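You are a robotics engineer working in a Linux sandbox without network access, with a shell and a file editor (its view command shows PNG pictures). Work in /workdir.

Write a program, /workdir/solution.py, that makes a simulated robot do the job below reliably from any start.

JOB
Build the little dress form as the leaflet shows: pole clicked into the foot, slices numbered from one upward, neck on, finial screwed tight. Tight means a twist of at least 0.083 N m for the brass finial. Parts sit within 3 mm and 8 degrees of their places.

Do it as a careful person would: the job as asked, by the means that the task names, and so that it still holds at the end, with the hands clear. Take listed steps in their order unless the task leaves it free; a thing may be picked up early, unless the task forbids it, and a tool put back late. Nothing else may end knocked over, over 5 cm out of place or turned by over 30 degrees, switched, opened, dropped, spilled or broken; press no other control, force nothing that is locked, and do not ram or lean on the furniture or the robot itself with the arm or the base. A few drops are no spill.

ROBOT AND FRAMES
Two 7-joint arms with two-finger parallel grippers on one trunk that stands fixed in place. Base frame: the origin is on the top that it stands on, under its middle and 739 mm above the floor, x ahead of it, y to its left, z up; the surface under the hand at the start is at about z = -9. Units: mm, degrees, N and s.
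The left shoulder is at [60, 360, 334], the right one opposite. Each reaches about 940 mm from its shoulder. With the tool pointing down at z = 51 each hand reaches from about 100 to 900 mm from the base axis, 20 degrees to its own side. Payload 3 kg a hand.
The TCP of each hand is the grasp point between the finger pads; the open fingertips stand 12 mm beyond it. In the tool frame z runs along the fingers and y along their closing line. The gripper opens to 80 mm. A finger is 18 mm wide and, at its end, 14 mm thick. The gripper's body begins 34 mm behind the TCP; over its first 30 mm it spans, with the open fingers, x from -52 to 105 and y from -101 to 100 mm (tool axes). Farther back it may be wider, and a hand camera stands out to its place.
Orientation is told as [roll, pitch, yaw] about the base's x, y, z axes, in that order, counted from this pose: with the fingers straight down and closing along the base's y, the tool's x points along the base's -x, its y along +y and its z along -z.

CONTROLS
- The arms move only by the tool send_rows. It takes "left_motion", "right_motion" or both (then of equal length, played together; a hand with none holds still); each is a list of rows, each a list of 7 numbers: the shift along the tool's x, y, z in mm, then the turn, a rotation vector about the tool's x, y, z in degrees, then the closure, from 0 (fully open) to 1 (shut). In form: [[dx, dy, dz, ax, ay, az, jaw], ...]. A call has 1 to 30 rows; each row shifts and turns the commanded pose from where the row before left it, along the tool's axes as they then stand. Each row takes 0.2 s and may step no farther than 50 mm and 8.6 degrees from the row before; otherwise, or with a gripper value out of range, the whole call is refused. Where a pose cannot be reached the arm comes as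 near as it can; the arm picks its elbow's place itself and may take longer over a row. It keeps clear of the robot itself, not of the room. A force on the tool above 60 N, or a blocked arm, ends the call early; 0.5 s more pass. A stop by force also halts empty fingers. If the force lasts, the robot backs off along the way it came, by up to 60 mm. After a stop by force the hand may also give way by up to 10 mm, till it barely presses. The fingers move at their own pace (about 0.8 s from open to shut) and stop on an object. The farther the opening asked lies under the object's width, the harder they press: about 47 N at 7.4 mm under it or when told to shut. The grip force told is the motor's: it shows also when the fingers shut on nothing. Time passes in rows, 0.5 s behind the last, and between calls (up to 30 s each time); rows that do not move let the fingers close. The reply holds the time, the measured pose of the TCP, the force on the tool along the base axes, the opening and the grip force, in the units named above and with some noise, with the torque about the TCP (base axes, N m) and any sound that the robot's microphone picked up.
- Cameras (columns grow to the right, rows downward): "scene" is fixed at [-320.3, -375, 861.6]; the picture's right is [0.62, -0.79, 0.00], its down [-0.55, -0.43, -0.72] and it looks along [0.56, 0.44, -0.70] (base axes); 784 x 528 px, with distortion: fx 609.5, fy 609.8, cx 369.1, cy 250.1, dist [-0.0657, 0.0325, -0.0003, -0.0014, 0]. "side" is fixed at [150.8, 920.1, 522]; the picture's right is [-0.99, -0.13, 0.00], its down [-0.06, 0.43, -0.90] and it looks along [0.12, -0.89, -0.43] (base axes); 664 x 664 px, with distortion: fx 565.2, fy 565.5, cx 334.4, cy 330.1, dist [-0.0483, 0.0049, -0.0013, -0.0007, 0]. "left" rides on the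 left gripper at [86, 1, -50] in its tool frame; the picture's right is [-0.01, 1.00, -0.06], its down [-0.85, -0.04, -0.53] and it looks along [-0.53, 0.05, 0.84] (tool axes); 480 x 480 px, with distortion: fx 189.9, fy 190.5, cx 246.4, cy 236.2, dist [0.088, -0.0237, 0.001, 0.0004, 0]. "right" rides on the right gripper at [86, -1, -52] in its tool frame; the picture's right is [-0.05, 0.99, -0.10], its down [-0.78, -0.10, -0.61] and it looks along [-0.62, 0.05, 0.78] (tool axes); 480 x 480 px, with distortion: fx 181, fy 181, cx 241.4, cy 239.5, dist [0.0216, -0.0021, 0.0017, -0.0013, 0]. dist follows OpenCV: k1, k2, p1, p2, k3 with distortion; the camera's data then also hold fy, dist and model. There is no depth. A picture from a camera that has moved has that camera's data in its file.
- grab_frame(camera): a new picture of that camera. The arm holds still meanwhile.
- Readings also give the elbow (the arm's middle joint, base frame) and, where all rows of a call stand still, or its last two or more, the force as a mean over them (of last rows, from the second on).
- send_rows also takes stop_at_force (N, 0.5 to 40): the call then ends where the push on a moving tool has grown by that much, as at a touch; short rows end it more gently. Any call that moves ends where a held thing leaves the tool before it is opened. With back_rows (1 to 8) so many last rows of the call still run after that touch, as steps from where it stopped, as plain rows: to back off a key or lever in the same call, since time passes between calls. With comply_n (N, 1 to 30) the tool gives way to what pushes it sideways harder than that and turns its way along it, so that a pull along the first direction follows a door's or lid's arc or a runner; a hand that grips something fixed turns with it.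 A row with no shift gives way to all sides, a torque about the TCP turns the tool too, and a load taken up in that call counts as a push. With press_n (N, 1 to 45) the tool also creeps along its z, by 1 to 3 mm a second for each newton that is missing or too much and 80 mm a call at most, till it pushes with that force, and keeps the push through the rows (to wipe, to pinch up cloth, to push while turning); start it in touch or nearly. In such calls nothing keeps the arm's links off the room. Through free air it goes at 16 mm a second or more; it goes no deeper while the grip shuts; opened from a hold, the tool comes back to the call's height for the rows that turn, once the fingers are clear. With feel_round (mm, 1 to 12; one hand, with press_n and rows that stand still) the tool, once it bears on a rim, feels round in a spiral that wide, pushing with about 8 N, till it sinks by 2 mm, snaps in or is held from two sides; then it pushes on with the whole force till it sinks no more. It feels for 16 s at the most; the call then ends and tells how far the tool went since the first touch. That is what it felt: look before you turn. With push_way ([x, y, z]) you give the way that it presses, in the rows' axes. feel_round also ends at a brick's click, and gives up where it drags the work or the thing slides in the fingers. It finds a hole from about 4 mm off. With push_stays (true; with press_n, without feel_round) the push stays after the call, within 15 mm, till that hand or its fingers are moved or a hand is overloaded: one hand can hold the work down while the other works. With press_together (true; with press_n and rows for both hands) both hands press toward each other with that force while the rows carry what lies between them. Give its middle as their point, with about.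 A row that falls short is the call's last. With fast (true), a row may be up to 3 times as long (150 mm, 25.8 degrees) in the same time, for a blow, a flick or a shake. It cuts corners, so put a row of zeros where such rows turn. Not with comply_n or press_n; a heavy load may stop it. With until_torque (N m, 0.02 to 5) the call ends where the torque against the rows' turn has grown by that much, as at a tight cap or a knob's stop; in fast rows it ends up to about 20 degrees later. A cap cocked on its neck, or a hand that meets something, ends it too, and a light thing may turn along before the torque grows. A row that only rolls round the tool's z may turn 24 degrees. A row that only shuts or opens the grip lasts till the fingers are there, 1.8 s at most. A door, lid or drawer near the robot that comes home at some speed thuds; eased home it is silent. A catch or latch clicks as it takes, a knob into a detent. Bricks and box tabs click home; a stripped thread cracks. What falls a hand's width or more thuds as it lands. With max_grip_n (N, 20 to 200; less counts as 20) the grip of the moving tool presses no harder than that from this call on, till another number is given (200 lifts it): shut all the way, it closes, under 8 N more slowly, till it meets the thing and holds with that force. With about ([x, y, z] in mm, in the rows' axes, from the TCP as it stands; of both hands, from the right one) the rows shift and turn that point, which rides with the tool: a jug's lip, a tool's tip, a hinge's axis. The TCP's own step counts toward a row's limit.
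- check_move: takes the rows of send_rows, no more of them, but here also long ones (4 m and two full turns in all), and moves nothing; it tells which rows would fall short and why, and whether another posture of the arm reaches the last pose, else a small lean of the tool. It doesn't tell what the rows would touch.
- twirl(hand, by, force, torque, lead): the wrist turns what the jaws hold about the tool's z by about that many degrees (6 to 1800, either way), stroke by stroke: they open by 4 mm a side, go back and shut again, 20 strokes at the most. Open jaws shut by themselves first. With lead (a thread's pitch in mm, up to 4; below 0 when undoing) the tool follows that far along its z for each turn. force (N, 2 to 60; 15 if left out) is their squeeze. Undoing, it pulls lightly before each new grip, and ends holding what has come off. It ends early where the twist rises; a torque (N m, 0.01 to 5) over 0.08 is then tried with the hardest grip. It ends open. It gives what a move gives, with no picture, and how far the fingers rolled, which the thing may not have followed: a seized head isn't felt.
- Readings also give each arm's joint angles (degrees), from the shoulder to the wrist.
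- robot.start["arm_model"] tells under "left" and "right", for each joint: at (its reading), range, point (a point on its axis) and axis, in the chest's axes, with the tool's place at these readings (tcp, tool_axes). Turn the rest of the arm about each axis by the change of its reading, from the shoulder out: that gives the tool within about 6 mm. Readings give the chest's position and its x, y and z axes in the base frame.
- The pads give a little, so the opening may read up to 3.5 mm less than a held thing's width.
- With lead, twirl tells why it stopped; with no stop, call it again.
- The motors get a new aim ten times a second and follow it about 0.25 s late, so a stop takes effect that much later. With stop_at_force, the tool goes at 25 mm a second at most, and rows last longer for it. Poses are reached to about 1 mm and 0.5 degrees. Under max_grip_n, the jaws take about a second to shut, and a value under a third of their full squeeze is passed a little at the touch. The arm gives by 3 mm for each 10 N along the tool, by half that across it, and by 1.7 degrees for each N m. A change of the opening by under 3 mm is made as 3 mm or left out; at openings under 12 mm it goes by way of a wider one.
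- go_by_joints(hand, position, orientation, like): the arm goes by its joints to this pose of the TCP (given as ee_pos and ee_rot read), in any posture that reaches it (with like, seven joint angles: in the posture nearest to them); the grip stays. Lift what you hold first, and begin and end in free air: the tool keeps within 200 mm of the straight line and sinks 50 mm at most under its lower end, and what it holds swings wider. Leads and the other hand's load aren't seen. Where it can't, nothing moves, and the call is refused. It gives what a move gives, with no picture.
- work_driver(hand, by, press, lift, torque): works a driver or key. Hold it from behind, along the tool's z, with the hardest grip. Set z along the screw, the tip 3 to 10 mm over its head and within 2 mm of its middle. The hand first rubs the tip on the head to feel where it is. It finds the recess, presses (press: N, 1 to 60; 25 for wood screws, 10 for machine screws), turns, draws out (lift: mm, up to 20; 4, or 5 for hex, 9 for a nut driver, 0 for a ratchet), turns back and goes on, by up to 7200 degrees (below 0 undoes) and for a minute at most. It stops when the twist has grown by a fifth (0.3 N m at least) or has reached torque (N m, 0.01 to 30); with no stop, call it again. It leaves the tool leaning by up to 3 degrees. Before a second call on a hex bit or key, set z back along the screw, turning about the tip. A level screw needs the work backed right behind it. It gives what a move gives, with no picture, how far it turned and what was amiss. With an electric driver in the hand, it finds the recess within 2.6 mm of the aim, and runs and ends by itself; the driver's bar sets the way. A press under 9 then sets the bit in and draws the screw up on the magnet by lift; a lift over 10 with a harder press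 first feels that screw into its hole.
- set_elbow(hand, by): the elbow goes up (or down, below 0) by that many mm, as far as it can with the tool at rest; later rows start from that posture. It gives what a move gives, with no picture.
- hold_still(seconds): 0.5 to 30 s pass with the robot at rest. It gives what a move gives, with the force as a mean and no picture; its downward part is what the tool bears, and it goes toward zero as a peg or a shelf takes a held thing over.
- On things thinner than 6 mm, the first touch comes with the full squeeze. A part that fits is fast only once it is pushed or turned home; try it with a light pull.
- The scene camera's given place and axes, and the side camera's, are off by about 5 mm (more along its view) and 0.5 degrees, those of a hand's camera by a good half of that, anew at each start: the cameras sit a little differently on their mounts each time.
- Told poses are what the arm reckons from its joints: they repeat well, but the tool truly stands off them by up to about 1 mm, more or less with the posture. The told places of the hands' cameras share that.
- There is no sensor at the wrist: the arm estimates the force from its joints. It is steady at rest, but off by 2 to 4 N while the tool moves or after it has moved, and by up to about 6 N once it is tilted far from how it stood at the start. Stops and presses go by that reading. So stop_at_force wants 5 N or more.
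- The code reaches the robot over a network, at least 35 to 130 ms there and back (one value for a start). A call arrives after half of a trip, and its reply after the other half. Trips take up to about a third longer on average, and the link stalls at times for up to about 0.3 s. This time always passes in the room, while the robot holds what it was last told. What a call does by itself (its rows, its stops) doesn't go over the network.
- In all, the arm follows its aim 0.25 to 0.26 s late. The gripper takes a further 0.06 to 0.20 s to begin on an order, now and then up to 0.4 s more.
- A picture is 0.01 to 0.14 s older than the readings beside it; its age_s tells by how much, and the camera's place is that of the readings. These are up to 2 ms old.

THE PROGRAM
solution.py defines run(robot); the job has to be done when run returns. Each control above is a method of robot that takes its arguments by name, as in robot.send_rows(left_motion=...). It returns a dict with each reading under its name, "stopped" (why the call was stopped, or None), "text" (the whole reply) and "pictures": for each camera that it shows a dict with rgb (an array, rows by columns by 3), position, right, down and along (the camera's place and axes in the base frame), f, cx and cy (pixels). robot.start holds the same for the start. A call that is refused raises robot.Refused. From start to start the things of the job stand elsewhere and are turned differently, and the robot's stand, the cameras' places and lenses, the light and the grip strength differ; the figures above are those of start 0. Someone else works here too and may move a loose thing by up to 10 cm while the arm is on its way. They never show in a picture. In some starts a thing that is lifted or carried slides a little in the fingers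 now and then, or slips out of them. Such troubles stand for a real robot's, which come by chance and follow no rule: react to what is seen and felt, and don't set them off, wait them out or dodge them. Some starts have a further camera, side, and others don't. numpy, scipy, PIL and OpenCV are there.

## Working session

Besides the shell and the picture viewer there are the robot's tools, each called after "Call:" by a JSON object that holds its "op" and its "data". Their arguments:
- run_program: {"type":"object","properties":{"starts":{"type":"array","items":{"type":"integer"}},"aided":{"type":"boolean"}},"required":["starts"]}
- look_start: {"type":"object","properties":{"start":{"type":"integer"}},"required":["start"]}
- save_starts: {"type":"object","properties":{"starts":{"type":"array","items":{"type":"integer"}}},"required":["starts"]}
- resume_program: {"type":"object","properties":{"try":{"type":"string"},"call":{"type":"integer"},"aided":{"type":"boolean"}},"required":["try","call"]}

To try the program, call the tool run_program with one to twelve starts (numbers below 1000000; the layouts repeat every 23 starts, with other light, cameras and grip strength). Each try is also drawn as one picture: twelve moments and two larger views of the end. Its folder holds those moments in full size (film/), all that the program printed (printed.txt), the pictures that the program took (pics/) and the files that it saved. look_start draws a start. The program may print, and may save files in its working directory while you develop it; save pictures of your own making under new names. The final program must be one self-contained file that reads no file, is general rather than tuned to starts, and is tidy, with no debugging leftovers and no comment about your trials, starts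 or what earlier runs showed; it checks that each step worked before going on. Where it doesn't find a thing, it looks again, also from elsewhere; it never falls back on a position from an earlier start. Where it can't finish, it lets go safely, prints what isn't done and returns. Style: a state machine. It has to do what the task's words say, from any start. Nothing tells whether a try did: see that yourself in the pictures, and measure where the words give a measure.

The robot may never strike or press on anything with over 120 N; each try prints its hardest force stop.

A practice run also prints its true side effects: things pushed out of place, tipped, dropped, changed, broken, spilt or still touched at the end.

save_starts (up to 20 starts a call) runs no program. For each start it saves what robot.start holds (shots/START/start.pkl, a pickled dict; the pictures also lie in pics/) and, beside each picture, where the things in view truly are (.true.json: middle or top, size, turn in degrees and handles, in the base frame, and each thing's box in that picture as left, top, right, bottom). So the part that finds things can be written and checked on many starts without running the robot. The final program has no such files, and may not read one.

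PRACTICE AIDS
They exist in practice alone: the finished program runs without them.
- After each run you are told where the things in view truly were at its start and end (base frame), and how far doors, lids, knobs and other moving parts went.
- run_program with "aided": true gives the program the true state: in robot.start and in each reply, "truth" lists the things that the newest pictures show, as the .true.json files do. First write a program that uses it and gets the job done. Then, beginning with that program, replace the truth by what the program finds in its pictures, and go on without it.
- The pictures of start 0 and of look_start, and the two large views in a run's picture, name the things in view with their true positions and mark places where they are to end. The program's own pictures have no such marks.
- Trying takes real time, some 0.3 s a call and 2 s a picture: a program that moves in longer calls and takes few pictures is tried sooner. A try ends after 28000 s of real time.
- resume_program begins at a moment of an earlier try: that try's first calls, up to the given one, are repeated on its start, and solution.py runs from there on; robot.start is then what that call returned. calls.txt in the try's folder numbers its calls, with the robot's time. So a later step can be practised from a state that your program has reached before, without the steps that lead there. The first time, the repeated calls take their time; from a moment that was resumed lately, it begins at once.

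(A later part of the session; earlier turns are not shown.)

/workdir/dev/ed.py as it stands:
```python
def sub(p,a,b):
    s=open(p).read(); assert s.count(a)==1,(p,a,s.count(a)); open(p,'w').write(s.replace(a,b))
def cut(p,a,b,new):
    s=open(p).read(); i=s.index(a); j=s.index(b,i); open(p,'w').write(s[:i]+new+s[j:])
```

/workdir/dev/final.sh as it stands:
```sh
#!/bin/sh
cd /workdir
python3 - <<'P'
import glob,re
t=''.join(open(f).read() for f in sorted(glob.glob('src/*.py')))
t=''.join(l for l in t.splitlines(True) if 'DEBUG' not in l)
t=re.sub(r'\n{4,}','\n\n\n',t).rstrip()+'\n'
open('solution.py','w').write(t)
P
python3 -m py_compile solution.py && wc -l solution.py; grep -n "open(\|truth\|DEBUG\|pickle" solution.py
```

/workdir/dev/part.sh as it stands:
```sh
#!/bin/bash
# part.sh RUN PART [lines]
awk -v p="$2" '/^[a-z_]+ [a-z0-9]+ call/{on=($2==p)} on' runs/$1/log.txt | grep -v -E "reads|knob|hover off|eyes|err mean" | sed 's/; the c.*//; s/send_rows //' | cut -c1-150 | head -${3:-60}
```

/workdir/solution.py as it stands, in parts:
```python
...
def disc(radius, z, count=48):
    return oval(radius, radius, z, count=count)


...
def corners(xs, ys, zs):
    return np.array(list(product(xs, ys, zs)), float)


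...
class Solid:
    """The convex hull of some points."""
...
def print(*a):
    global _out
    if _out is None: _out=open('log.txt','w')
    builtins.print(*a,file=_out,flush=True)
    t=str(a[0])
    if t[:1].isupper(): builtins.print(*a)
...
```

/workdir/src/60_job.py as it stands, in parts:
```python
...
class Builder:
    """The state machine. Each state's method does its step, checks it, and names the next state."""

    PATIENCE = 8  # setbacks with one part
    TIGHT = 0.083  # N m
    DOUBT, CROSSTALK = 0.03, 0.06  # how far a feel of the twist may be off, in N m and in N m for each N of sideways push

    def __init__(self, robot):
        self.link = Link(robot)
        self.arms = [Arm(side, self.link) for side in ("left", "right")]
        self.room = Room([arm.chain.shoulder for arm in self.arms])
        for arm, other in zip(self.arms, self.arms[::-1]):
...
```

Call:
{"op": "run_program", "data": {"starts": [1036,1037,1038,1039,1040,1041,1042,1043,1044,1045,1046,1047]}}

```text
start 1036: the program ran to its end; ended at 689 s after 432 calls; force stops 0; side effects: none; picture: runs/053_start1036/film.png
truly, at the start (base frame, mm): iron foot middle [322.0, -90.0, 33.0], turned 19.0 degrees; number one slice middle [373.0, -372.0, 12.0], turned 34.0 degrees; number two slice middle [281.0, 117.0, 12.0], turned -58.0 degrees; number three slice middle [202.0, -127.0, 10.0], turned -173.0 degrees; number four slice middle [504.0, 198.0, 11.0], turned -157.0 degrees; number five slice middle [451.0, -1.0, 12.0], turned -89.0 degrees; number six slice middle [377.0, -226.0, 12.0], turned -91.0 degrees; number seven slice middle [419.0, 97.0, 12.0], turned -74.0 degrees; number eight slice middle [486.0, -329.0, 12.0], turned 93.0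 degrees; wooden neck middle [422.0, 211.0, 13.0], turned 35.0 degrees; flat pole middle [464.0, -181.0, 97.0], turned -87.0 degrees; brass finial middle [206.0, 213.0, 19.0], turned 128.0 degrees; leaflet middle [627.0, -161.0, 131.0], turned -87.0 degrees; blue work board middle [364.0, -78.0, 14.0], turned -87.0 degrees
truly, at the end (base frame, mm): iron foot middle [322.0, -89.0, 33.0], turned 19.0 degrees; number one slice middle [322.0, -89.0, 70.0], turned 19.0 degrees; number two slice middle [322.0, -90.0, 85.0], turned -162.0 degrees; number three slice middle [322.0, -90.0, 101.0], turned -162.0 degrees; number four slice middle [321.0, -90.0, 117.0], turned -161.0 degrees; number five slice middle [322.0, -90.0, 133.0], turned -161.0 degrees; number six slice middle [322.0, -89.0, 149.0], turned 18.0 degrees; number seven slice middle [322.0, -89.0, 164.0], turned -161.0 degrees; number eight slice middle [322.0, -89.0, 180.0], turned -161.0 degrees; wooden neck middle [322.0, -89.0, 197.0], turned 19.0 degrees; flat pole middle [322.0, -89.0, 128.0], turned 19.0 degrees; brass finial middle [322.0, -89.0, 223.0], turned -102.0 degrees; leaflet middle [627.0, -161.0, 131.0], turned -87.0 degrees
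LOWER: slice 4 did not go onto the form
LOWER: slice 4 did not go onto the form
LOWER: slice 4 did not go onto the form
The finial has taken a twist of at least 0.14 N m.
The dress form is built.

start 1037: the program ran to its end; ended at 957 s after 550 calls; force stops 0; side effects: none; picture: runs/053_start1037/film.png
truly, at the start (base frame, mm): iron foot middle [395.0, -51.0, 26.0], turned -1.0 degrees; number one slice middle [218.0, -55.0, 7.0], turned 89.0 degrees; number two slice middle [348.0, -250.0, 7.0], turned 47.0 degrees; number three slice middle [245.0, 48.0, 7.0], turned -88.0 degrees; number four slice middle [372.0, 233.0, 7.0], turned -45.0 degrees; number five slice middle [445.0, 140.0, 7.0], turned -41.0 degrees; number six slice middle [365.0, 68.0, 7.0], turned 138.0 degrees; number seven slice middle [219.0, -235.0, 7.0], turned -5.0 degrees; number eight slice middle [337.0, -414.0, 4.0], turned -107.0 degrees; wooden neck middle [439.0, 258.0, 8.0], turned 28.0 degrees; flat pole middle [423.0, -167.0, 86.0], turned -88.0 degrees; brass finial middle [479.0, 221.0, 13.0], turned 104.0 degrees; leaflet middle [615.0, -129.0, 126.0], turned -98.0 degrees; orange t-shirt middle [359.0, 440.0, 24.0], its own corners (two of the hem, then the upper outer ends) [[370.0, 405.0, 0.0], [375.0, 431.0, -5.0], [448.0, 491.0, -5.0], [256.0, 418.0, -5.0]], the middle of its top edge [344.0, 484.0, -5.0], 21% lying open; blue work board middle [341.0, -60.0, 8.0], turned -93.0 degrees
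truly, at the end (base frame, mm): iron foot middle [396.0, -51.0, 26.0], turned -1.0 degrees; number one slice middle [396.0, -51.0, 61.0], turned -2.0 degrees; number two slice middle [396.0, -51.0, 75.0], turned -2.0 degrees; number three slice middle [396.0, -51.0, 90.0], turned 178.0 degrees; number four slice middle [396.0, -51.0, 105.0], turned -2.0 degrees; number five slice middle [396.0, -51.0, 120.0], turned -2.0 degrees; number six slice middle [396.0, -51.0, 135.0], turned 179.0 degrees; number seven slice middle [396.0, -51.0, 149.0], turned 179.0 degrees; number eight slice middle [396.0, -51.0, 164.0], turned -1.0 degrees; wooden neck middle [396.0, -51.0, 180.0], turned -1.0 degrees; flat pole middle [396.0, -51.0, 116.0], turned -2.0 degrees; brass finial middle [396.0, -51.0, 204.0], turned -117.0 degrees
LINE_UP: the left arm was stopped on its way: stopped (left hand): the held thing left the tool; the commanded pose is now the measured one
SURVEY: slice 7 is neither in its place nor to be seen elsewhere
FETCH: the fingers met something on the way to slice 7
FETCH: no hand can get at slice 7
FETCH: slice 7 did not come up
FETCH: slice 8 did not come up
LINE_UP: the right arm was stopped on its way: stopped (right hand): the held thing left the tool; the commanded pose is now the measured one
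The finial has taken a twist of at least 0.23 N m.
The dress form is built.

start 1038: the program ran to its end; ended at 985 s after 548 calls; force stops 0; side effects: none; picture: runs/053_start1038/film.png
truly, at the start (base frame, mm): iron foot middle [368.0, 106.0, 29.0], turned -148.0 degrees; number one slice middle [420.0, 274.0, 8.0], turned -173.0 degrees; number two slice middle [305.0, 246.0, 8.0], turned -92.0 degrees; number three slice middle [218.0, 0.0, 8.0], turned -114.0 degrees; number four slice middle [206.0, 315.0, 8.0], turned -132.0 degrees; number five slice middle [393.0, -37.0, 8.0], turned 150.0 degrees; number six slice middle [319.0, -217.0, 8.0], turned 128.0 degrees; number seven slice middle [204.0, 395.0, 8.0], turned 7.0 degrees; number eight slice middle [524.0, -177.0, 8.0], turned -11.0 degrees; wooden neck middle [392.0, 414.0, 9.0], turned 175.0 degrees; flat pole middle [458.0, -2.0, 93.0], turned -84.0 degrees; brass finial middle [246.0, 247.0, 15.0], turned -127.0 degrees; leaflet middle [612.0, 177.0, 126.0], turned -83.0 degrees; orange t-shirt middle [262.0, 611.0, 24.0], its own corners (two of the hem, then the upper outer ends) [[279.0, 578.0, 0.0], [280.0, 605.0, -5.0], [340.0, 677.0, -5.0], [164.0, 572.0, -5.0]], the middle of its top edge [239.0, 652.0, -4.0], 21% lying open
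truly, at the end (base frame, mm): iron foot middle [368.0, 106.0, 29.0], turned -148.0 degrees; number one slice middle [369.0, 106.0, 66.0], turned -150.0 degrees; number two slice middle [368.0, 107.0, 81.0], turned 30.0 degrees; number three slice middle [368.0, 107.0, 97.0], turned -150.0 degrees; number four slice middle [369.0, 107.0, 113.0], turned -148.0 degrees; number five slice middle [369.0, 106.0, 129.0], turned -148.0 degrees; number six slice middle [368.0, 107.0, 145.0], turned -147.0 degrees; number seven slice middle [369.0, 106.0, 161.0], turned 32.0 degrees; number eight slice middle [368.0, 107.0, 177.0], turned -148.0 degrees; wooden neck middle [368.0, 107.0, 194.0], turned -148.0 degrees; flat pole middle [368.0, 106.0, 125.0], turned -148.0 degrees; brass finial middle [368.0, 106.0, 219.0], turned -179.0 degrees; leaflet middle [613.0, 177.0, 126.0], turned -83.0 degrees
LINE_UP: the right arm was stopped on its way: stopped (right hand): the held thing left the tool; the commanded pose is now the measured one
FETCH: slice 2 is not in the fingers as it should be
INSPECT: slice 4 is not to be seen in its place
FETCH: the fingers missed slice 5
The finial has taken a twist of at least 0.26 N m.
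The dress form is built.

start 1039: the program ran to its end; ended at 566 s after 361 calls; force stops 0; side effects: none; picture: runs/053_start1039/film.png
truly, at the start (base frame, mm): iron foot middle [334.0, 4.0, 29.0], turned -179.0 degrees; number one slice middle [432.0, -175.0, 9.0], turned -126.0 degrees; number two slice middle [226.0, 159.0, 8.0], turned -115.0 degrees; number three slice middle [453.0, -26.0, 9.0], turned 0.0 degrees; number four slice middle [370.0, 208.0, 9.0], turned -149.0 degrees; number five slice middle [472.0, 140.0, 9.0], turned 155.0 degrees; number six slice middle [244.0, -215.0, 9.0], turned 46.0 degrees; number seven slice middle [261.0, -89.0, 9.0], turned 80.0 degrees; number eight slice middle [415.0, -340.0, 9.0], turned 48.0 degrees; wooden neck middle [290.0, 297.0, 10.0], turned 41.0 degrees; flat pole middle [445.0, -113.0, 89.0], turned 85.0 degrees; brass finial middle [247.0, 325.0, 14.0], turned -128.0 degrees; leaflet middle [638.0, -47.0, 129.0], turned -94.0 degrees; blue work board middle [364.0, -3.0, 11.0], turned -95.0 degrees
truly, at the end (base frame, mm): iron foot middle [333.0, 4.0, 29.0], turned 178.0 degrees; number one slice middle [334.0, 4.0, 63.0], turned 179.0 degrees; number two slice middle [334.0, 4.0, 78.0], turned 179.0 degrees; number three slice middle [334.0, 4.0, 93.0], turned -3.0 degrees; number four slice middle [333.0, 3.0, 108.0], turned 177.0 degrees; number five slice middle [333.0, 4.0, 123.0], turned 179.0 degrees; number six slice middle [334.0, 4.0, 137.0], turned -3.0 degrees; number seven slice middle [333.0, 4.0, 152.0], turned -2.0 degrees; number eight slice middle [333.0, 4.0, 167.0], turned 178.0 degrees; wooden neck middle [333.0, 4.0, 183.0], turned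 -2.0 degrees; flat pole middle [333.0, 4.0, 119.0], turned 178.0 degrees; brass finial middle [333.0, 4.0, 207.0], turned 102.0 degrees
The finial has taken a twist of at least 0.20 N m.
The dress form is built.

start 1040: the program ran to its end; ended at 709 s after 438 calls; force stops 0; side effects: none; picture: runs/053_start1040/film.png
truly, at the start (base frame, mm): iron foot middle [307.0, 14.0, 25.0], turned -3.0 degrees; number one slice middle [318.0, -149.0, 5.0], turned 116.0 degrees; number two slice middle [219.0, 213.0, 4.0], turned -68.0 degrees; number three slice middle [188.0, -55.0, 5.0], turned 86.0 degrees; number four slice middle [444.0, 29.0, 5.0], turned 82.0 degrees; number five slice middle [360.0, 224.0, 5.0], turned 136.0 degrees; number six slice middle [215.0, -251.0, 5.0], turned 22.0 degrees; number seven slice middle [393.0, 142.0, 5.0], turned -112.0 degrees; number eight slice middle [418.0, -277.0, 5.0], turned -64.0 degrees; wooden neck middle [312.0, 322.0, 6.0], turned -63.0 degrees; flat pole middle [411.0, -100.0, 85.0], turned 81.0 degrees; brass finial middle [447.0, 311.0, 12.0], turned 13.0 degrees; leaflet middle [601.0, -25.0, 125.0], turned -99.0 degrees; blue work board middle [339.0, 16.0, 7.0], turned -99.0 degrees; orange t-shirt middle [389.0, 536.0, 23.0], its own corners (two of the hem, then the upper outer ends) [[397.0, 500.0, -1.0], [404.0, 526.0, -7.0], [482.0, 579.0, -7.0], [284.0, 524.0, -7.0]], the middle of its top edge [378.0, 582.0, -6.0], 21% lying open
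truly, at the end (base frame, mm): iron foot middle [306.0, 14.0, 25.0], turned -14.0 degrees; number one slice middle [306.0, 14.0, 60.0], turned 164.0 degrees; number two slice middle [306.0, 14.0, 75.0], turned 167.0 degrees; number three slice middle [306.0, 14.0, 90.0], turned -14.0 degrees; number four slice middle [306.0, 14.0, 104.0], turned -14.0 degrees; number five slice middle [306.0, 14.0, 119.0], turned 166.0 degrees; number six slice middle [306.0, 14.0, 134.0], turned -14.0 degrees; number seven slice middle [306.0, 14.0, 149.0], turned 168.0 degrees; number eight slice middle [306.0, 14.0, 164.0], turned -14.0 degrees; wooden neck middle [306.0, 14.0, 180.0], turned -14.0 degrees; flat pole middle [306.0, 14.0, 115.0], turned -14.0 degrees; brass finial middle [306.0, 14.0, 205.0], turned 43.0 degrees
FETCH: the pole did not come up
The finial has taken a twist of at least 0.09 N m.
The dress form is built.

start 1041: the program ran to its end; ended at 721 s after 428 calls; force stops 0; side effects: none; picture: runs/053_start1041/film.png
truly, at the start (base frame, mm): iron foot middle [285.0, -44.0, 24.0], turned 6.0 degrees; number one slice middle [168.0, -106.0, 4.0], turned 135.0 degrees; number two slice middle [183.0, 235.0, 3.0], turned 114.0 degrees; number three slice middle [180.0, -271.0, 4.0], turned -145.0 degrees; number four slice middle [441.0, 144.0, 4.0], turned 68.0 degrees; number five slice middle [426.0, 287.0, 4.0], turned -80.0 degrees; number six slice middle [328.0, 190.0, 4.0], turned -165.0 degrees; number seven slice middle [306.0, -177.0, 4.0], turned -150.0 degrees; number eight slice middle [392.0, -282.0, 4.0], turned -172.0 degrees; wooden neck middle [237.0, 116.0, 5.0], turned 178.0 degrees; flat pole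 middle [373.0, -117.0, 84.0], turned 82.0 degrees; brass finial middle [234.0, 314.0, 11.0], turned 73.0 degrees; leaflet middle [561.0, -38.0, 124.0], turned -98.0 degrees; blue work board middle [299.0, -3.0, 5.0], turned -98.0 degrees
truly, at the end (base frame, mm): iron foot middle [284.0, -45.0, 24.0], turned 5.0 degrees; number one slice middle [285.0, -45.0, 58.0], turned -175.0 degrees; number two slice middle [284.0, -45.0, 73.0], turned 5.0 degrees; number three slice middle [284.0, -45.0, 88.0], turned 6.0 degrees; number four slice middle [285.0, -45.0, 103.0], turned 5.0 degrees; number five slice middle [285.0, -45.0, 118.0], turned -175.0 degrees; number six slice middle [285.0, -45.0, 133.0], turned -175.0 degrees; number seven slice middle [284.0, -45.0, 148.0], turned -174.0 degrees; number eight slice middle [285.0, -45.0, 163.0], turned -174.0 degrees; wooden neck middle [284.0, -45.0, 179.0], turned -175.0 degrees; flat pole middle [284.0, -45.0, 114.0], turned -174.0 degrees; brass finial middle [284.0, -45.0, 203.0], turned 126.0 degrees
LINE_UP: the left arm was stopped on its way: stopped (left hand): the held thing left the tool; the commanded pose is now the measured one
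The finial has taken a twist of at least 0.19 N m.
The dress form is built.

start 1042: the program ran to its end; ended at 582 s after 354 calls; force stops 0; side effects: none; picture: runs/053_start1042/film.png
truly, at the start (base frame, mm): iron foot middle [307.0, 40.0, 26.0], turned -170.0 degrees; number one slice middle [276.0, 342.0, 5.0], turned 60.0 degrees; number two slice middle [208.0, 218.0, 4.0], turned -52.0 degrees; number three slice middle [179.0, -4.0, 3.0], turned 53.0 degrees; number four slice middle [460.0, 181.0, 5.0], turned -128.0 degrees; number five slice middle [345.0, 195.0, 5.0], turned 109.0 degrees; number six slice middle [286.0, -239.0, 5.0], turned 53.0 degrees; number seven slice middle [430.0, 83.0, 5.0], turned 13.0 degrees; number eight slice middle [462.0, -284.0, 5.0], turned -9.0 degrees; wooden neck middle [349.0, 286.0, 6.0], turned 134.0 degrees; flat pole middle [428.0, -97.0, 90.0], turned 84.0 degrees; brass finial middle [492.0, 289.0, 12.0], turned 50.0 degrees; leaflet middle [609.0, -12.0, 124.0], turned -97.0 degrees; blue work board middle [346.0, 23.0, 7.0], turned -96.0 degrees; orange t-shirt middle [374.0, 540.0, 22.0], its own corners (two of the hem, then the upper outer ends) [[384.0, 505.0, -2.0], [390.0, 531.0, -8.0], [465.0, 588.0, -8.0], [270.0, 524.0, -8.0]], the middle of its top edge [361.0, 585.0, -7.0], 21% lying open
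truly, at the end (base frame, mm): iron foot middle [308.0, 40.0, 26.0], turned -170.0 degrees; number one slice middle [308.0, 40.0, 63.0], turned 9.0 degrees; number two slice middle [308.0, 40.0, 79.0], turned -171.0 degrees; number three slice middle [308.0, 40.0, 95.0], turned 9.0 degrees; number four slice middle [307.0, 39.0, 110.0], turned -170.0 degrees; number five slice middle [308.0, 40.0, 126.0], turned -170.0 degrees; number six slice middle [308.0, 40.0, 142.0], turned 11.0 degrees; number seven slice middle [308.0, 40.0, 158.0], turned 9.0 degrees; number eight slice middle [308.0, 40.0, 174.0], turned 11.0 degrees; wooden neck middle [308.0, 40.0, 191.0], turned -171.0 degrees; flat pole middle [308.0, 40.0, 122.0], turned -170.0 degrees; brass finial middle [308.0, 40.0, 217.0], turned -51.0 degrees
The finial has taken a twist of at least 0.25 N m.
The dress form is built.

start 1043: the program ran to its end; ended at 725 s after 429 calls; force stops 0; side effects: none; picture: runs/053_start1043/film.png
truly, at the start (base frame, mm): iron foot middle [319.0, -173.0, 30.0], turned 97.0 degrees; number one slice middle [301.0, -433.0, 11.0], turned -165.0 degrees; number two slice middle [269.0, -29.0, 11.0], turned -153.0 degrees; number three slice middle [138.0, -161.0, 5.0], turned 48.0 degrees; number four slice middle [502.0, 149.0, 9.0], turned -53.0 degrees; number five slice middle [437.0, -164.0, 11.0], turned 178.0 degrees; number six slice middle [341.0, -289.0, 11.0], turned -96.0 degrees; number seven slice middle [412.0, 4.0, 11.0], turned -170.0 degrees; number eight slice middle [457.0, -404.0, 11.0], turned 176.0 degrees; wooden neck middle [424.0, 162.0, 12.0], turned 83.0 degrees; flat pole middle [426.0, -254.0, 90.0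], turned -92.0 degrees; brass finial middle [207.0, 158.0, 15.0], turned -2.0 degrees; leaflet middle [594.0, -145.0, 130.0], turned -93.0 degrees; blue work board middle [340.0, -150.0, 12.0], turned -92.0 degrees
truly, at the end (base frame, mm): iron foot middle [318.0, -172.0, 30.0], turned 96.0 degrees; number one slice middle [318.0, -173.0, 64.0], turned 97.0 degrees; number two slice middle [318.0, -172.0, 79.0], turned -84.0 degrees; number three slice middle [319.0, -172.0, 94.0], turned 96.0 degrees; number four slice middle [319.0, -172.0, 109.0], turned 96.0 degrees; number five slice middle [319.0, -172.0, 123.0], turned 96.0 degrees; number six slice middle [318.0, -172.0, 138.0], turned -84.0 degrees; number seven slice middle [318.0, -172.0, 153.0], turned -84.0 degrees; number eight slice middle [318.0, -172.0, 168.0], turned -84.0 degrees; wooden neck middle [318.0, -172.0, 183.0], turned 96.0 degrees; flat pole middle [318.0, -172.0, 119.0], turned 96.0 degrees; brass finial middle [318.0, -172.0, 207.0], turned -151.0 degrees; leaflet middle [594.0, -145.0, 130.0], turned -93.0 degrees; orange t-shirt middle [324.0, 372.0, 28.0], its own corners (two of the hem, then the upper outer ends) [[336.0, 338.0, 4.0], [340.0, 365.0, -1.0], [410.0, 427.0, -1.0], [221.0, 347.0, -1.0]], the middle of its top edge [307.0, 416.0, 0.0], 21% lying open
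FETCH: slice 3 is not where it was
The finial has taken a twist of at least 0.12 N m.
The dress form is built.

start 1044: the program ran to its end; ended at 657 s after 411 calls; force stops 0; side effects: none; picture: runs/053_start1044/film.png
truly, at the start (base frame, mm): iron foot middle [382.0, -170.0, 26.0], turned -93.0 degrees; number one slice middle [446.0, 27.0, 6.0], turned 91.0 degrees; number two slice middle [265.0, -166.0, 6.0], turned 117.0 degrees; number three slice middle [229.0, 67.0, 6.0], turned 104.0 degrees; number four slice middle [383.0, 218.0, 1.0], turned -24.0 degrees; number five slice middle [381.0, -287.0, 6.0], turned -14.0 degrees; number six slice middle [369.0, -36.0, 6.0], turned -115.0 degrees; number seven slice middle [406.0, -413.0, 6.0], turned -3.0 degrees; number eight slice middle [559.0, -432.0, 5.0], turned 19.0 degrees; wooden neck middle [453.0, 104.0, 7.0], turned 129.0 degrees; flat pole middle [476.0, -249.0, 86.0], turned -86.0 degrees; brass finial middle [281.0, 173.0, 11.0], turned -40.0 degrees; leaflet middle [636.0, -98.0, 126.0], turned -84.0 degrees; blue work board middle [375.0, -156.0, 8.0], turned -84.0 degrees; orange t-shirt middle [289.0, 371.0, 24.0], its own corners (two of the hem, then the upper outer ends) [[306.0, 339.0, 0.0], [306.0, 366.0, -6.0], [367.0, 438.0, -6.0], [191.0, 333.0, -6.0]], the middle of its top edge [266.0, 413.0, -5.0], 21% lying open
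truly, at the end (base frame, mm): iron foot middle [383.0, -170.0, 26.0], turned -93.0 degrees; number one slice middle [383.0, -170.0, 61.0], turned 89.0 degrees; number two slice middle [383.0, -170.0, 76.0], turned 89.0 degrees; number three slice middle [383.0, -169.0, 91.0], turned 88.0 degrees; number four slice middle [383.0, -169.0, 106.0], turned 87.0 degrees; number five slice middle [383.0, -169.0, 120.0], turned 87.0 degrees; number six slice middle [383.0, -169.0, 135.0], turned -93.0 degrees; number seven slice middle [383.0, -169.0, 150.0], turned -93.0 degrees; number eight slice middle [383.0, -169.0, 166.0], turned 88.0 degrees; wooden neck middle [383.0, -169.0, 182.0], turned 88.0 degrees; flat pole middle [383.0, -170.0, 116.0], turned 88.0 degrees; brass finial middle [383.0, -170.0, 206.0], turned -155.0 degrees
FETCH: the fingers missed slice 5
The finial has taken a twist of at least 0.09 N m.
The dress form is built.

start 1045: the program ran to its end; ended at 610 s after 391 calls; force stops 0; side effects: none; picture: runs/053_start1045/film.png
truly, at the start (base frame, mm): iron foot middle [330.0, -15.0, 27.0], turned -97.0 degrees; number one slice middle [223.0, -326.0, 6.0], turned 18.0 degrees; number two slice middle [200.0, 169.0, 5.0], turned 18.0 degrees; number three slice middle [357.0, -258.0, 7.0], turned -83.0 degrees; number four slice middle [357.0, 349.0, 4.0], turned -52.0 degrees; number five slice middle [430.0, 10.0, 7.0], turned 129.0 degrees; number six slice middle [176.0, -116.0, 7.0], turned -28.0 degrees; number seven slice middle [312.0, 131.0, 7.0], turned 65.0 degrees; number eight slice middle [304.0, -120.0, 7.0], turned -67.0 degrees; wooden neck middle [471.0, 291.0, 8.0], turned -26.0 degrees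; flat pole middle [390.0, -119.0, 87.0], turned -105.0 degrees; brass finial middle [244.0, 277.0, 13.0], turned -9.0 degrees; leaflet middle [587.0, -56.0, 126.0], turned -99.0 degrees
truly, at the end (base frame, mm): iron foot middle [330.0, -15.0, 27.0], turned -97.0 degrees; number one slice middle [330.0, -14.0, 61.0], turned 83.0 degrees; number two slice middle [330.0, -15.0, 76.0], turned 83.0 degrees; number three slice middle [330.0, -15.0, 92.0], turned 82.0 degrees; number four slice middle [330.0, -15.0, 107.0], turned -96.0 degrees; number five slice middle [330.0, -15.0, 122.0], turned 84.0 degrees; number six slice middle [330.0, -15.0, 137.0], turned -95.0 degrees; number seven slice middle [330.0, -15.0, 152.0], turned 84.0 degrees; number eight slice middle [330.0, -15.0, 167.0], turned 83.0 degrees; wooden neck middle [330.0, -15.0, 183.0], turned 83.0 degrees; flat pole middle [330.0, -15.0, 118.0], turned -97.0 degrees; brass finial middle [330.0, -15.0, 207.0], turned -54.0 degrees
The finial has taken a twist of at least 0.38 N m.
The dress form is built.

start 1046: the program ran to its end; ended at 606 s after 383 calls; force stops 0; side effects: none; picture: runs/053_start1046/film.png
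truly, at the start (base frame, mm): iron foot middle [343.0, -45.0, 27.0], turned -171.0 degrees; number one slice middle [334.0, 76.0, 6.0], turned 137.0 degrees; number two slice middle [204.0, 91.0, 6.0], turned -121.0 degrees; number three slice middle [196.0, -92.0, 4.0], turned -113.0 degrees; number four slice middle [396.0, 290.0, 6.0], turned -101.0 degrees; number five slice middle [450.0, -6.0, 6.0], turned -115.0 degrees; number six slice middle [383.0, -226.0, 6.0], turned 121.0 degrees; number seven slice middle [523.0, -337.0, 6.0], turned -112.0 degrees; number eight slice middle [276.0, -320.0, 6.0], turned 44.0 degrees; wooden neck middle [454.0, 175.0, 7.0], turned 111.0 degrees; flat pole middle [462.0, -162.0, 91.0], turned 95.0 degrees; brass finial middle [412.0, 183.0, 13.0], turned 108.0 degrees; leaflet middle [622.0, -43.0, 125.0], turned -84.0 degrees; blue work board middle [358.0, -62.0, 8.0], turned -85.0 degrees
truly, at the end (base frame, mm): iron foot middle [344.0, -45.0, 27.0], turned -172.0 degrees; number one slice middle [344.0, -45.0, 64.0], turned -173.0 degrees; number two slice middle [343.0, -45.0, 80.0], turned -173.0 degrees; number three slice middle [344.0, -45.0, 96.0], turned -173.0 degrees; number four slice middle [344.0, -45.0, 112.0], turned -172.0 degrees; number five slice middle [344.0, -46.0, 127.0], turned -173.0 degrees; number six slice middle [344.0, -45.0, 143.0], turned -173.0 degrees; number seven slice middle [343.0, -46.0, 159.0], turned 7.0 degrees; number eight slice middle [344.0, -45.0, 175.0], turned -173.0 degrees; wooden neck middle [343.0, -45.0, 192.0], turned -173.0 degrees; flat pole middle [344.0, -45.0, 123.0], turned -173.0 degrees; brass finial middle [344.0, -45.0, 218.0], turned 52.0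 degrees
The finial has taken a twist of at least 0.30 N m.
The dress form is built.

start 1047: the program ran to its end; ended at 533 s after 347 calls; force stops 0; side effects: none; picture: runs/053_start1047/film.png
truly, at the start (base frame, mm): iron foot middle [304.0, -76.0, 25.0], turned -106.0 degrees; number one slice middle [334.0, 72.0, 4.0], turned -162.0 degrees; number two slice middle [230.0, 216.0, 4.0], turned 135.0 degrees; number three slice middle [197.0, -84.0, 4.0], turned 46.0 degrees; number four slice middle [413.0, 166.0, 4.0], turned -101.0 degrees; number five slice middle [440.0, -33.0, 4.0], turned 28.0 degrees; number six slice middle [261.0, -222.0, 4.0], turned 152.0 degrees; number seven slice middle [204.0, -383.0, 4.0], turned -139.0 degrees; number eight slice middle [410.0, -393.0, 4.0], turned 133.0 degrees; wooden neck middle [364.0, 248.0, 5.0], turned 55.0 degrees; flat pole middle [400.0, -184.0, 87.0], turned 84.0 degrees; brass finial middle [195.0, 59.0, 11.0], turned 4.0 degrees; leaflet middle [590.0, -78.0, 123.0], turned -99.0 degrees; blue work board middle [320.0, -68.0, 6.0], turned -96.0 degrees
truly, at the end (base frame, mm): iron foot middle [304.0, -74.0, 25.0], turned -118.0 degrees; number one slice middle [304.0, -75.0, 60.0], turned -118.0 degrees; number two slice middle [304.0, -75.0, 76.0], turned 62.0 degrees; number three slice middle [304.0, -75.0, 91.0], turned 62.0 degrees; number four slice middle [304.0, -75.0, 107.0], turned -118.0 degrees; number five slice middle [304.0, -74.0, 122.0], turned 62.0 degrees; number six slice middle [304.0, -74.0, 137.0], turned 62.0 degrees; number seven slice middle [305.0, -74.0, 153.0], turned -116.0 degrees; number eight slice middle [304.0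, -74.0, 168.0], turned -116.0 degrees; wooden neck middle [304.0, -74.0, 185.0], turned 63.0 degrees; flat pole middle [304.0, -74.0, 118.0], turned 63.0 degrees; brass finial middle [304.0, -74.0, 210.0], turned -84.0 degrees
The finial has taken a twist of at least 0.20 N m.
The dress form is built.
```

```bash
cd /workdir && dev/part.sh 053_start1036 4 90 | grep -v "   !" | cut -c1-140; for s in 1040 1044 1043; do grep "   twist" runs/053_start$s/log.txt | tail -6 | cut -c1-100; echo; done
```

```text
fetch 4 call 103 pic 26 t 166.3
   recognise 4 0.69
   load 1 0.58 [  8.3    6.22 -20.39]
   load 2 0.68 [  3.93   7.84 -17.82]
   load 3 0.55 [  7.57   7.57 -19.99]
   held right [  3.93   7.84 -17.82] [16.7 23.1 35.5] w 41.7 tool [481.1 195.7  80.3] [ -1.6 -18.6  -7.6]
line_up 4 call 113 pic 28 t 181.6
   load 1 0.58 [  4.94   7.84 -17.21]
   load 2 0.3 [  7.31   6.72 -16.49]
   load 3 0.51 [  4.07   9.32 -16.67]
   load 4 0.56 [  5.1    7.61 -17.31]
   load 5 0.51 [  1.98   8.09 -18.47]
   load 6 0.4 [  7.28   6.38 -16.92]
   load 7 0.5 [ -4.09  -2.97 -13.  ]
   load 8 0.23 [ 19.81  -6.09 -31.98]
   load 9 0.29 [ 42.58   4.84 -34.03]
   load 10 0.17 [ 20.84 -14.75 -31.95]
   load 11 0.1 [ -6.37   7.21 -19.86]
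   load 12 0.23 [ 15.93  -1.57 -30.27]
   load 13 0.34 [ -1.83  -3.26 -19.8 ]
   load 14 0.14 [ 14.2    8.74 -24.26]
   load 15 0.13 [ 10.14  -9.35 -27.66]
   load 16 0.14 [  0.04   9.79 -22.72]
   form 0.75 tip 0.64 [-0.47  0.31 -0.04]
   held right [  4.94   7.84 -17.21] [15.4 21.6 34.1] w 41.7 tool [307.9 -94.  243. ] [ -1.6 -26.6 -13. ]
lower 4 call 116 pic 29 t 188.4
   lowered -1.0 [0. 0.] off [0.09 0.53]
LOWER: slice 4 did not go onto the form
recover 4 call 118 pic 29 t 190.4
line_up 4 call 120 pic 29 t 193.2
   load 1 0.7 [  5.06   7.51 -17.94]
   load 2 0.48 [  9.28   6.92 -19.93]
   load 3 0.69 [  5.63   5.95 -18.49]
   form 0.80 tip 0.61 [-0.24  0.14 -0.  ]
   held right [  5.06   7.51 -17.94] [15.9 22.7 33.5] w 41.7 tool [308.  -94.4 243.1] [ -1.5 -27.3 -11.6]
lower 4 call 123 pic 30 t 196.5
   lowered -0.4 [0. 0.] off [-0.06  0.14]
LOWER: slice 4 did not go onto the form
recover 4 call 125 pic 30 t 198.6
line_up 4 call 127 pic 30 t 201.3
   load 1 0.73 [  4.78   7.93 -17.53]
   load 2 0.37 [  7.25   8.31 -16.42]
   form 0.80 tip 0.66 [-0.26  0.17  0.07]
   held right [  4.78   7.93 -17.53] [14.4 22.6 32.6] w 41.3 tool [308.5 -95.7 242.9] [ -0.9 -26.7 -11.2]
lower 4 call 130 pic 31 t 204.4
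   lowered -1.0 [0. 0.] off [0.11 0.29]
LOWER: slice 4 did not go onto the form
recover 4 call 132 pic 31 t 206.4
set_down 4 call 134 pic 31 t 209.1
   recognise 4 0.83
fetch 4 call 142 pic 32 t 228.0
   recognise 4 0.92
   load 1 0.75 [  1.12   0.15 -12.75]
   load 2 0.73 [  1.12   0.14 -12.75]
   held right [  1.12   0.15 -12.75] [ 0.3 -8.7 -0.3] w 43.4 tool [ 350.2 -336.9   80.2] [ 0.1  9.2 72.4]
line_up 4 call 152 pic 34 t 242.4
   load 1 0.75 [  1.14   0.13 -12.8 ]
   load 2 0.73 [  1.14   0.13 -12.8 ]
   form 0.78 tip 0.80 [0.1  0.03 0.05]
   held right [  1.14   0.13 -12.8 ] [ 0.3 -8.6 -0.3] w 43.4 tool [323.5 -89.4 242.7] [-0.1  8.6 19.2]
lower 4 call 155 pic 35 t 247.6
   lowered 37.0 [0. 0.] off [ 0.13 -0.16]
inspect 4 call 159 pic 35 t 253.2
   mounted 4 0.86 [ 0.25 -0.13 -1.96]
   twist -0.01/0.05 [ 0.4 -0.6  1.3] [306.9  14.6 205.2] 88.7
   twist -0.01/0.04 [1.  0.6 0.5] [307.1  14.4 205. ] 85.0
   twist -0.01/0.04 [ 0.4 -1.   1.8] [306.8  14.7 205.7] -149.2
   twist 0.00/0.06 [-0.5 -0.8  0.2] [306.7  14.4 204.9] 85.1
   twist 0.22/0.05 [0.3 0.7 0.5] [306.2  14.4 204.7] 17.2
   twist 0.14/0.05 [-1.1 -0.3  0.5] [306.5  15.1 205.7] -172.4

   twist 0.00/0.05 [0.4 1.8 1.7] [ 383.8 -169.4  206.2] 10.2
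   twist 0.02/0.21 [-0.3 -0.3  1.1] [ 382.2 -169.4  206.8] 74.1
   twist 0.00/0.16 [-0.3 -0.2  2.4] [ 382.4 -169.9  205.9] 71.5
   twist 0.00/0.04 [0.1 0.7 1.6] [ 382.5 -169.6  207.1] -133.3
   twist 0.42/0.11 [ 0.7 -0.7  2.4] [ 383.  -169.5  206.3] -119.3
   twist 0.13/0.04 [0.2 0.3 2.4] [ 382.3 -169.6  206.9] -166.4

   twist 0.00/0.14 [0.6 0.5 0.2] [ 318.4 -172.6  207.5] 62.6
   twist 0.07/0.20 [ 0.7  0.8 -1. ] [ 318.3 -172.7  206.6] 55.8
   twist -0.01/0.06 [-1.   1.3 -0.3] [ 318.1 -171.8  207.8] 64.0
   twist 0.00/0.05 [0.  0.2 1. ] [ 318.3 -172.4  207.7] 57.0
   twist 0.16/0.04 [-2.2  0.9 -0.6] [ 318.6 -172.1  208.1] -95.0
   twist 0.17/0.04 [-1.2  0.9 -0.3] [ 318.8 -171.7  208.7] -157.3
```

```bash
cd /workdir && dev/part.sh 053_start1037 7 120 | grep -v "   !\|guess neck\|guess finial\|slice 8" | cut -c1-150
```

```text
fetch 7 call 166 pic 38 t 258.2
   recognise 7 0.87
   load 1 0.85 [ -0.92   0.12 -12.6 ]
   held left [ -0.92   0.12 -12.6 ] [-0.3  0.   0.4] w 52.1 tool [ 219.3 -234.3   75.2] [ 0.2  0.4 -5.5]
line_up 7 call 176 pic 40 t 274.9
   held left [ -0.92   0.12 -12.6 ] [-0.3  0.   0.4] w 42.2 tool [463.2 -52.2 227. ] [ 0.2 -0.2 -1.8]
LINE_UP: the left arm was stopped on its way: stopped (left hand): the held thing left the tool
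recover 7 call 178 pic 40 t 278.3
survey 7 call 181 pic 40 t 282.5
   guess 7 [  98.67 -241.16  -13.59] [0.24, 0.3]
   mounted 7 0.18 [ 0.11 -0.52 -1.37]
   guess 7 [406.99 -53.28 203.95] [0.19, 0]
SURVEY: slice 7 is neither in its place nor to be seen elsewhere
recover 7 call 204 pic 50 t 320.4
survey 7 call 206 pic 50 t 346.1
   slice 1 [0.77 0.53 0.44]
   slice 7 [0.82 0.87 0.91]
fetch 7 call 230 pic 60 t 388.1
   recognise 7 0.91
FETCH: the fingers met something on the way to slice 7
recover 7 call 235 pic 61 t 414.4
   recognise 7 0.91
fetch 7 call 239 pic 62 t 418.7
FETCH: no hand can get at slice 7
recover 7 call 239 pic 62 t 418.7
   recognise 7 0.91
fetch 7 call 243 pic 63 t 423.4
   recognise 7 0.9
   load 1 0.82 [  9.05  23.71 -24.36]
   held left [  9.05  23.71 -24.36] [-21.    5.5  87.3] w 31.2 tool [500.5 -97.3  83.4] [ 6.4 11.9 -3.4]
line_up 7 call 254 pic 65 t 438.8
   held left [  9.05  23.71 -24.36] [-21.    5.5  87.3] w 31.2 tool [500.5 -97.3  83.4] [ 6.4 11.9 -3.4]
set_down 7 call 254 pic 65 t 438.8
   recognise 7 0.98
fetch 7 call 261 pic 66 t 452.8
   recognise 7 0.84
   held left [ -0.31   0.01 -13.46] [ -0.    0.1 180. ] w 42.9 tool [ 407.1 -289.8   45.2] [  0.1   0.5 177.4]
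FETCH: slice 7 did not come up
recover 7 call 268 pic 67 t 465.4
   recognise 7 0.87
fetch 7 call 272 pic 68 t 469.8
   recognise 7 0.79
   load 1 0.78 [  1.97   0.04 -13.41]
   held left [  1.97   0.04 -13.41] [  0.1 -17.2   0.1] w 52.1 tool [ 418.7 -291.2   74.7] [-0.1 18.  -4. ]
line_up 7 call 281 pic 70 t 484.7
   load 1 0.78 [  2.14   0.04 -13.59]
   form 0.91 tip 0.81 [ 0.26 -0.13  0.02]
   held left [  2.14   0.04 -13.59] [  0.  -17.2   0.2] w 52.1 tool [396.7 -51.6 225.5] [-0.2 17.1 -1.6]
lower 7 call 284 pic 71 t 488.8
   lowered 35.1 [0. 0.] off [ 0.04 -0.06]
inspect 7 call 286 pic 71 t 493.0
   mounted 7 0.75 [-0.63  0.47  0.95]
```

```bash
cd /workdir && python3 - <<'E'
exec(open('dev/ed.py').read())
sub('src/60_job.py','PATIENCE = 8  #','PATIENCE = 14  #')
E
dev/final.sh; awk 'length>130{print FILENAME": "FNR": "length": "$0}' solution.py; python3 -m pyflakes solution.py 2>&1 | head; python3 - <<'E'
import ast,re
src=open('/workdir/solution.py').read(); t=ast.parse(src)
names=[n.name for n in ast.walk(t) if isinstance(n,(ast.FunctionDef,ast.ClassDef))]
for n in t.body:
    if isinstance(n,ast.Assign):
        for x in ast.walk(n.targets[0]):
            if isinstance(x,ast.Name): names.append(x.id)
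print('unused:',[n for n in set(names) if len(re.findall(r'\b'+n+r'\b',src))<2 and n.upper() not in src])
print([l.strip() for l in src.splitlines() if 'print(' in l])
E
grep -n "#" solution.py | grep -v "auto()" | cut -c1-170 | sed 's/.*#/#/' | head -70
```

```text
1957 solution.py
solution.py: 269: 131:                           Solid(disc(5.5, 13.9), disc(7.7, 19.9), disc(7.4, 21.8), disc(1.8, 27.9))], underside=disc(2.8, 0.2, 16))
solution.py: 1094: 133:         post = Shape([Solid(disc(55, -20, 16), disc(52, 64, 16)), Solid(corners([-115, 66], [-28, 28], [86, 101]), disc(32, 64, 16)),
solution.py: 1423: 133:         ways = [((0, 0, 136 - lower), turn, turn % 180 / 15 + lower / 9) for turn in range(0, 360, 90) for lower in range(0, 97, 12)]
python3.13: No module named pyflakes
unused: ['__len__']
['print(f"{state.name}: {trouble}")', 'print("Not done: " + ", ".join(map(title, left)) if left else "The dress form is built.")', 'print(f"The finial has taken a twist of at least {sorted(self.twists[-4:])[-2]:.2f} N m.")']
# ---------------------------------------------------------------- geometry
# ---------------------------------------------------------------- shapes, in mm at the nominal size
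# The outlines of the printed digits in tenths of a millimetre, each with the ink on its left.
# The form's half width and half depth where the slices meet, from the bottom up.
# half depth, half length, thickness
# heights in the finished form
# the TCP, seen from the middle of the part of the pads that is used
# ---------------------------------------------------------------- pictures
# ---------------------------------------------------------------- fitting shapes to the edges in pictures
# ---------------------------------------------------------------- finding the things
# the pole lies flat on the pads
# ---------------------------------------------------------------- arm model
# ---------------------------------------------------------------- the room and the ways through it
# surfaces count as this much lower, so that fingertips may come down close to them
# limits of the squeeze, in N
# the body in the fingers, with its pose in the tool's frame
# postures to which the robot has found no way
# planning
# moving
# ---------------------------------------------------------------- choosing grips
# in the part's frame
# the posture in free air over the part
# an end that overhangs may tip away
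# ---------------------------------------------------------------- the job
# Slices that narrow upward by so many mm a side squeeze out of a hard grip on their sides, or even out of a light one.
# Where the left hand looks from, as position and roll, pitch and yaw; the right hand mirrors it.
# setbacks with one part
# N m
# how far a feel of the twist may be off, in N m and in N m for each N of sideways push
# with the present part
# the least twist that the finial can have had, stroke by stroke
# the grips used on the present part
# the parts that were felt to be fast
# the tool's poses from over the form down onto it
# the finial's pose in the tool's frame while it is turned
```

```bash
cd /workdir && python3 - <<'E'
exec(open('dev/ed.py').read())
sub('src/20_shapes.py','disc(1.8, 27.9))], underside=disc(2.8, 0.2, 16))','disc(1.8, 27.9))],\n                         underside=disc(2.8, 0.2, 16))')
sub('src/50_room.py','disc(52, 64, 16)), Solid(corners([-115','disc(52, 64, 16)),\n                      Solid(corners([-115')
sub('src/55_grips.py','lower / 9) for turn in range(0, 360, 90)','lower / 9)\n                for turn in range(0, 360, 90)')
E
dev/final.sh && cp solution.py dev/keep/final_054.py; md5sum solution.py
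```

```text
1960 solution.py
662c450f037a195b42cfdbf3037f733f  solution.py
```

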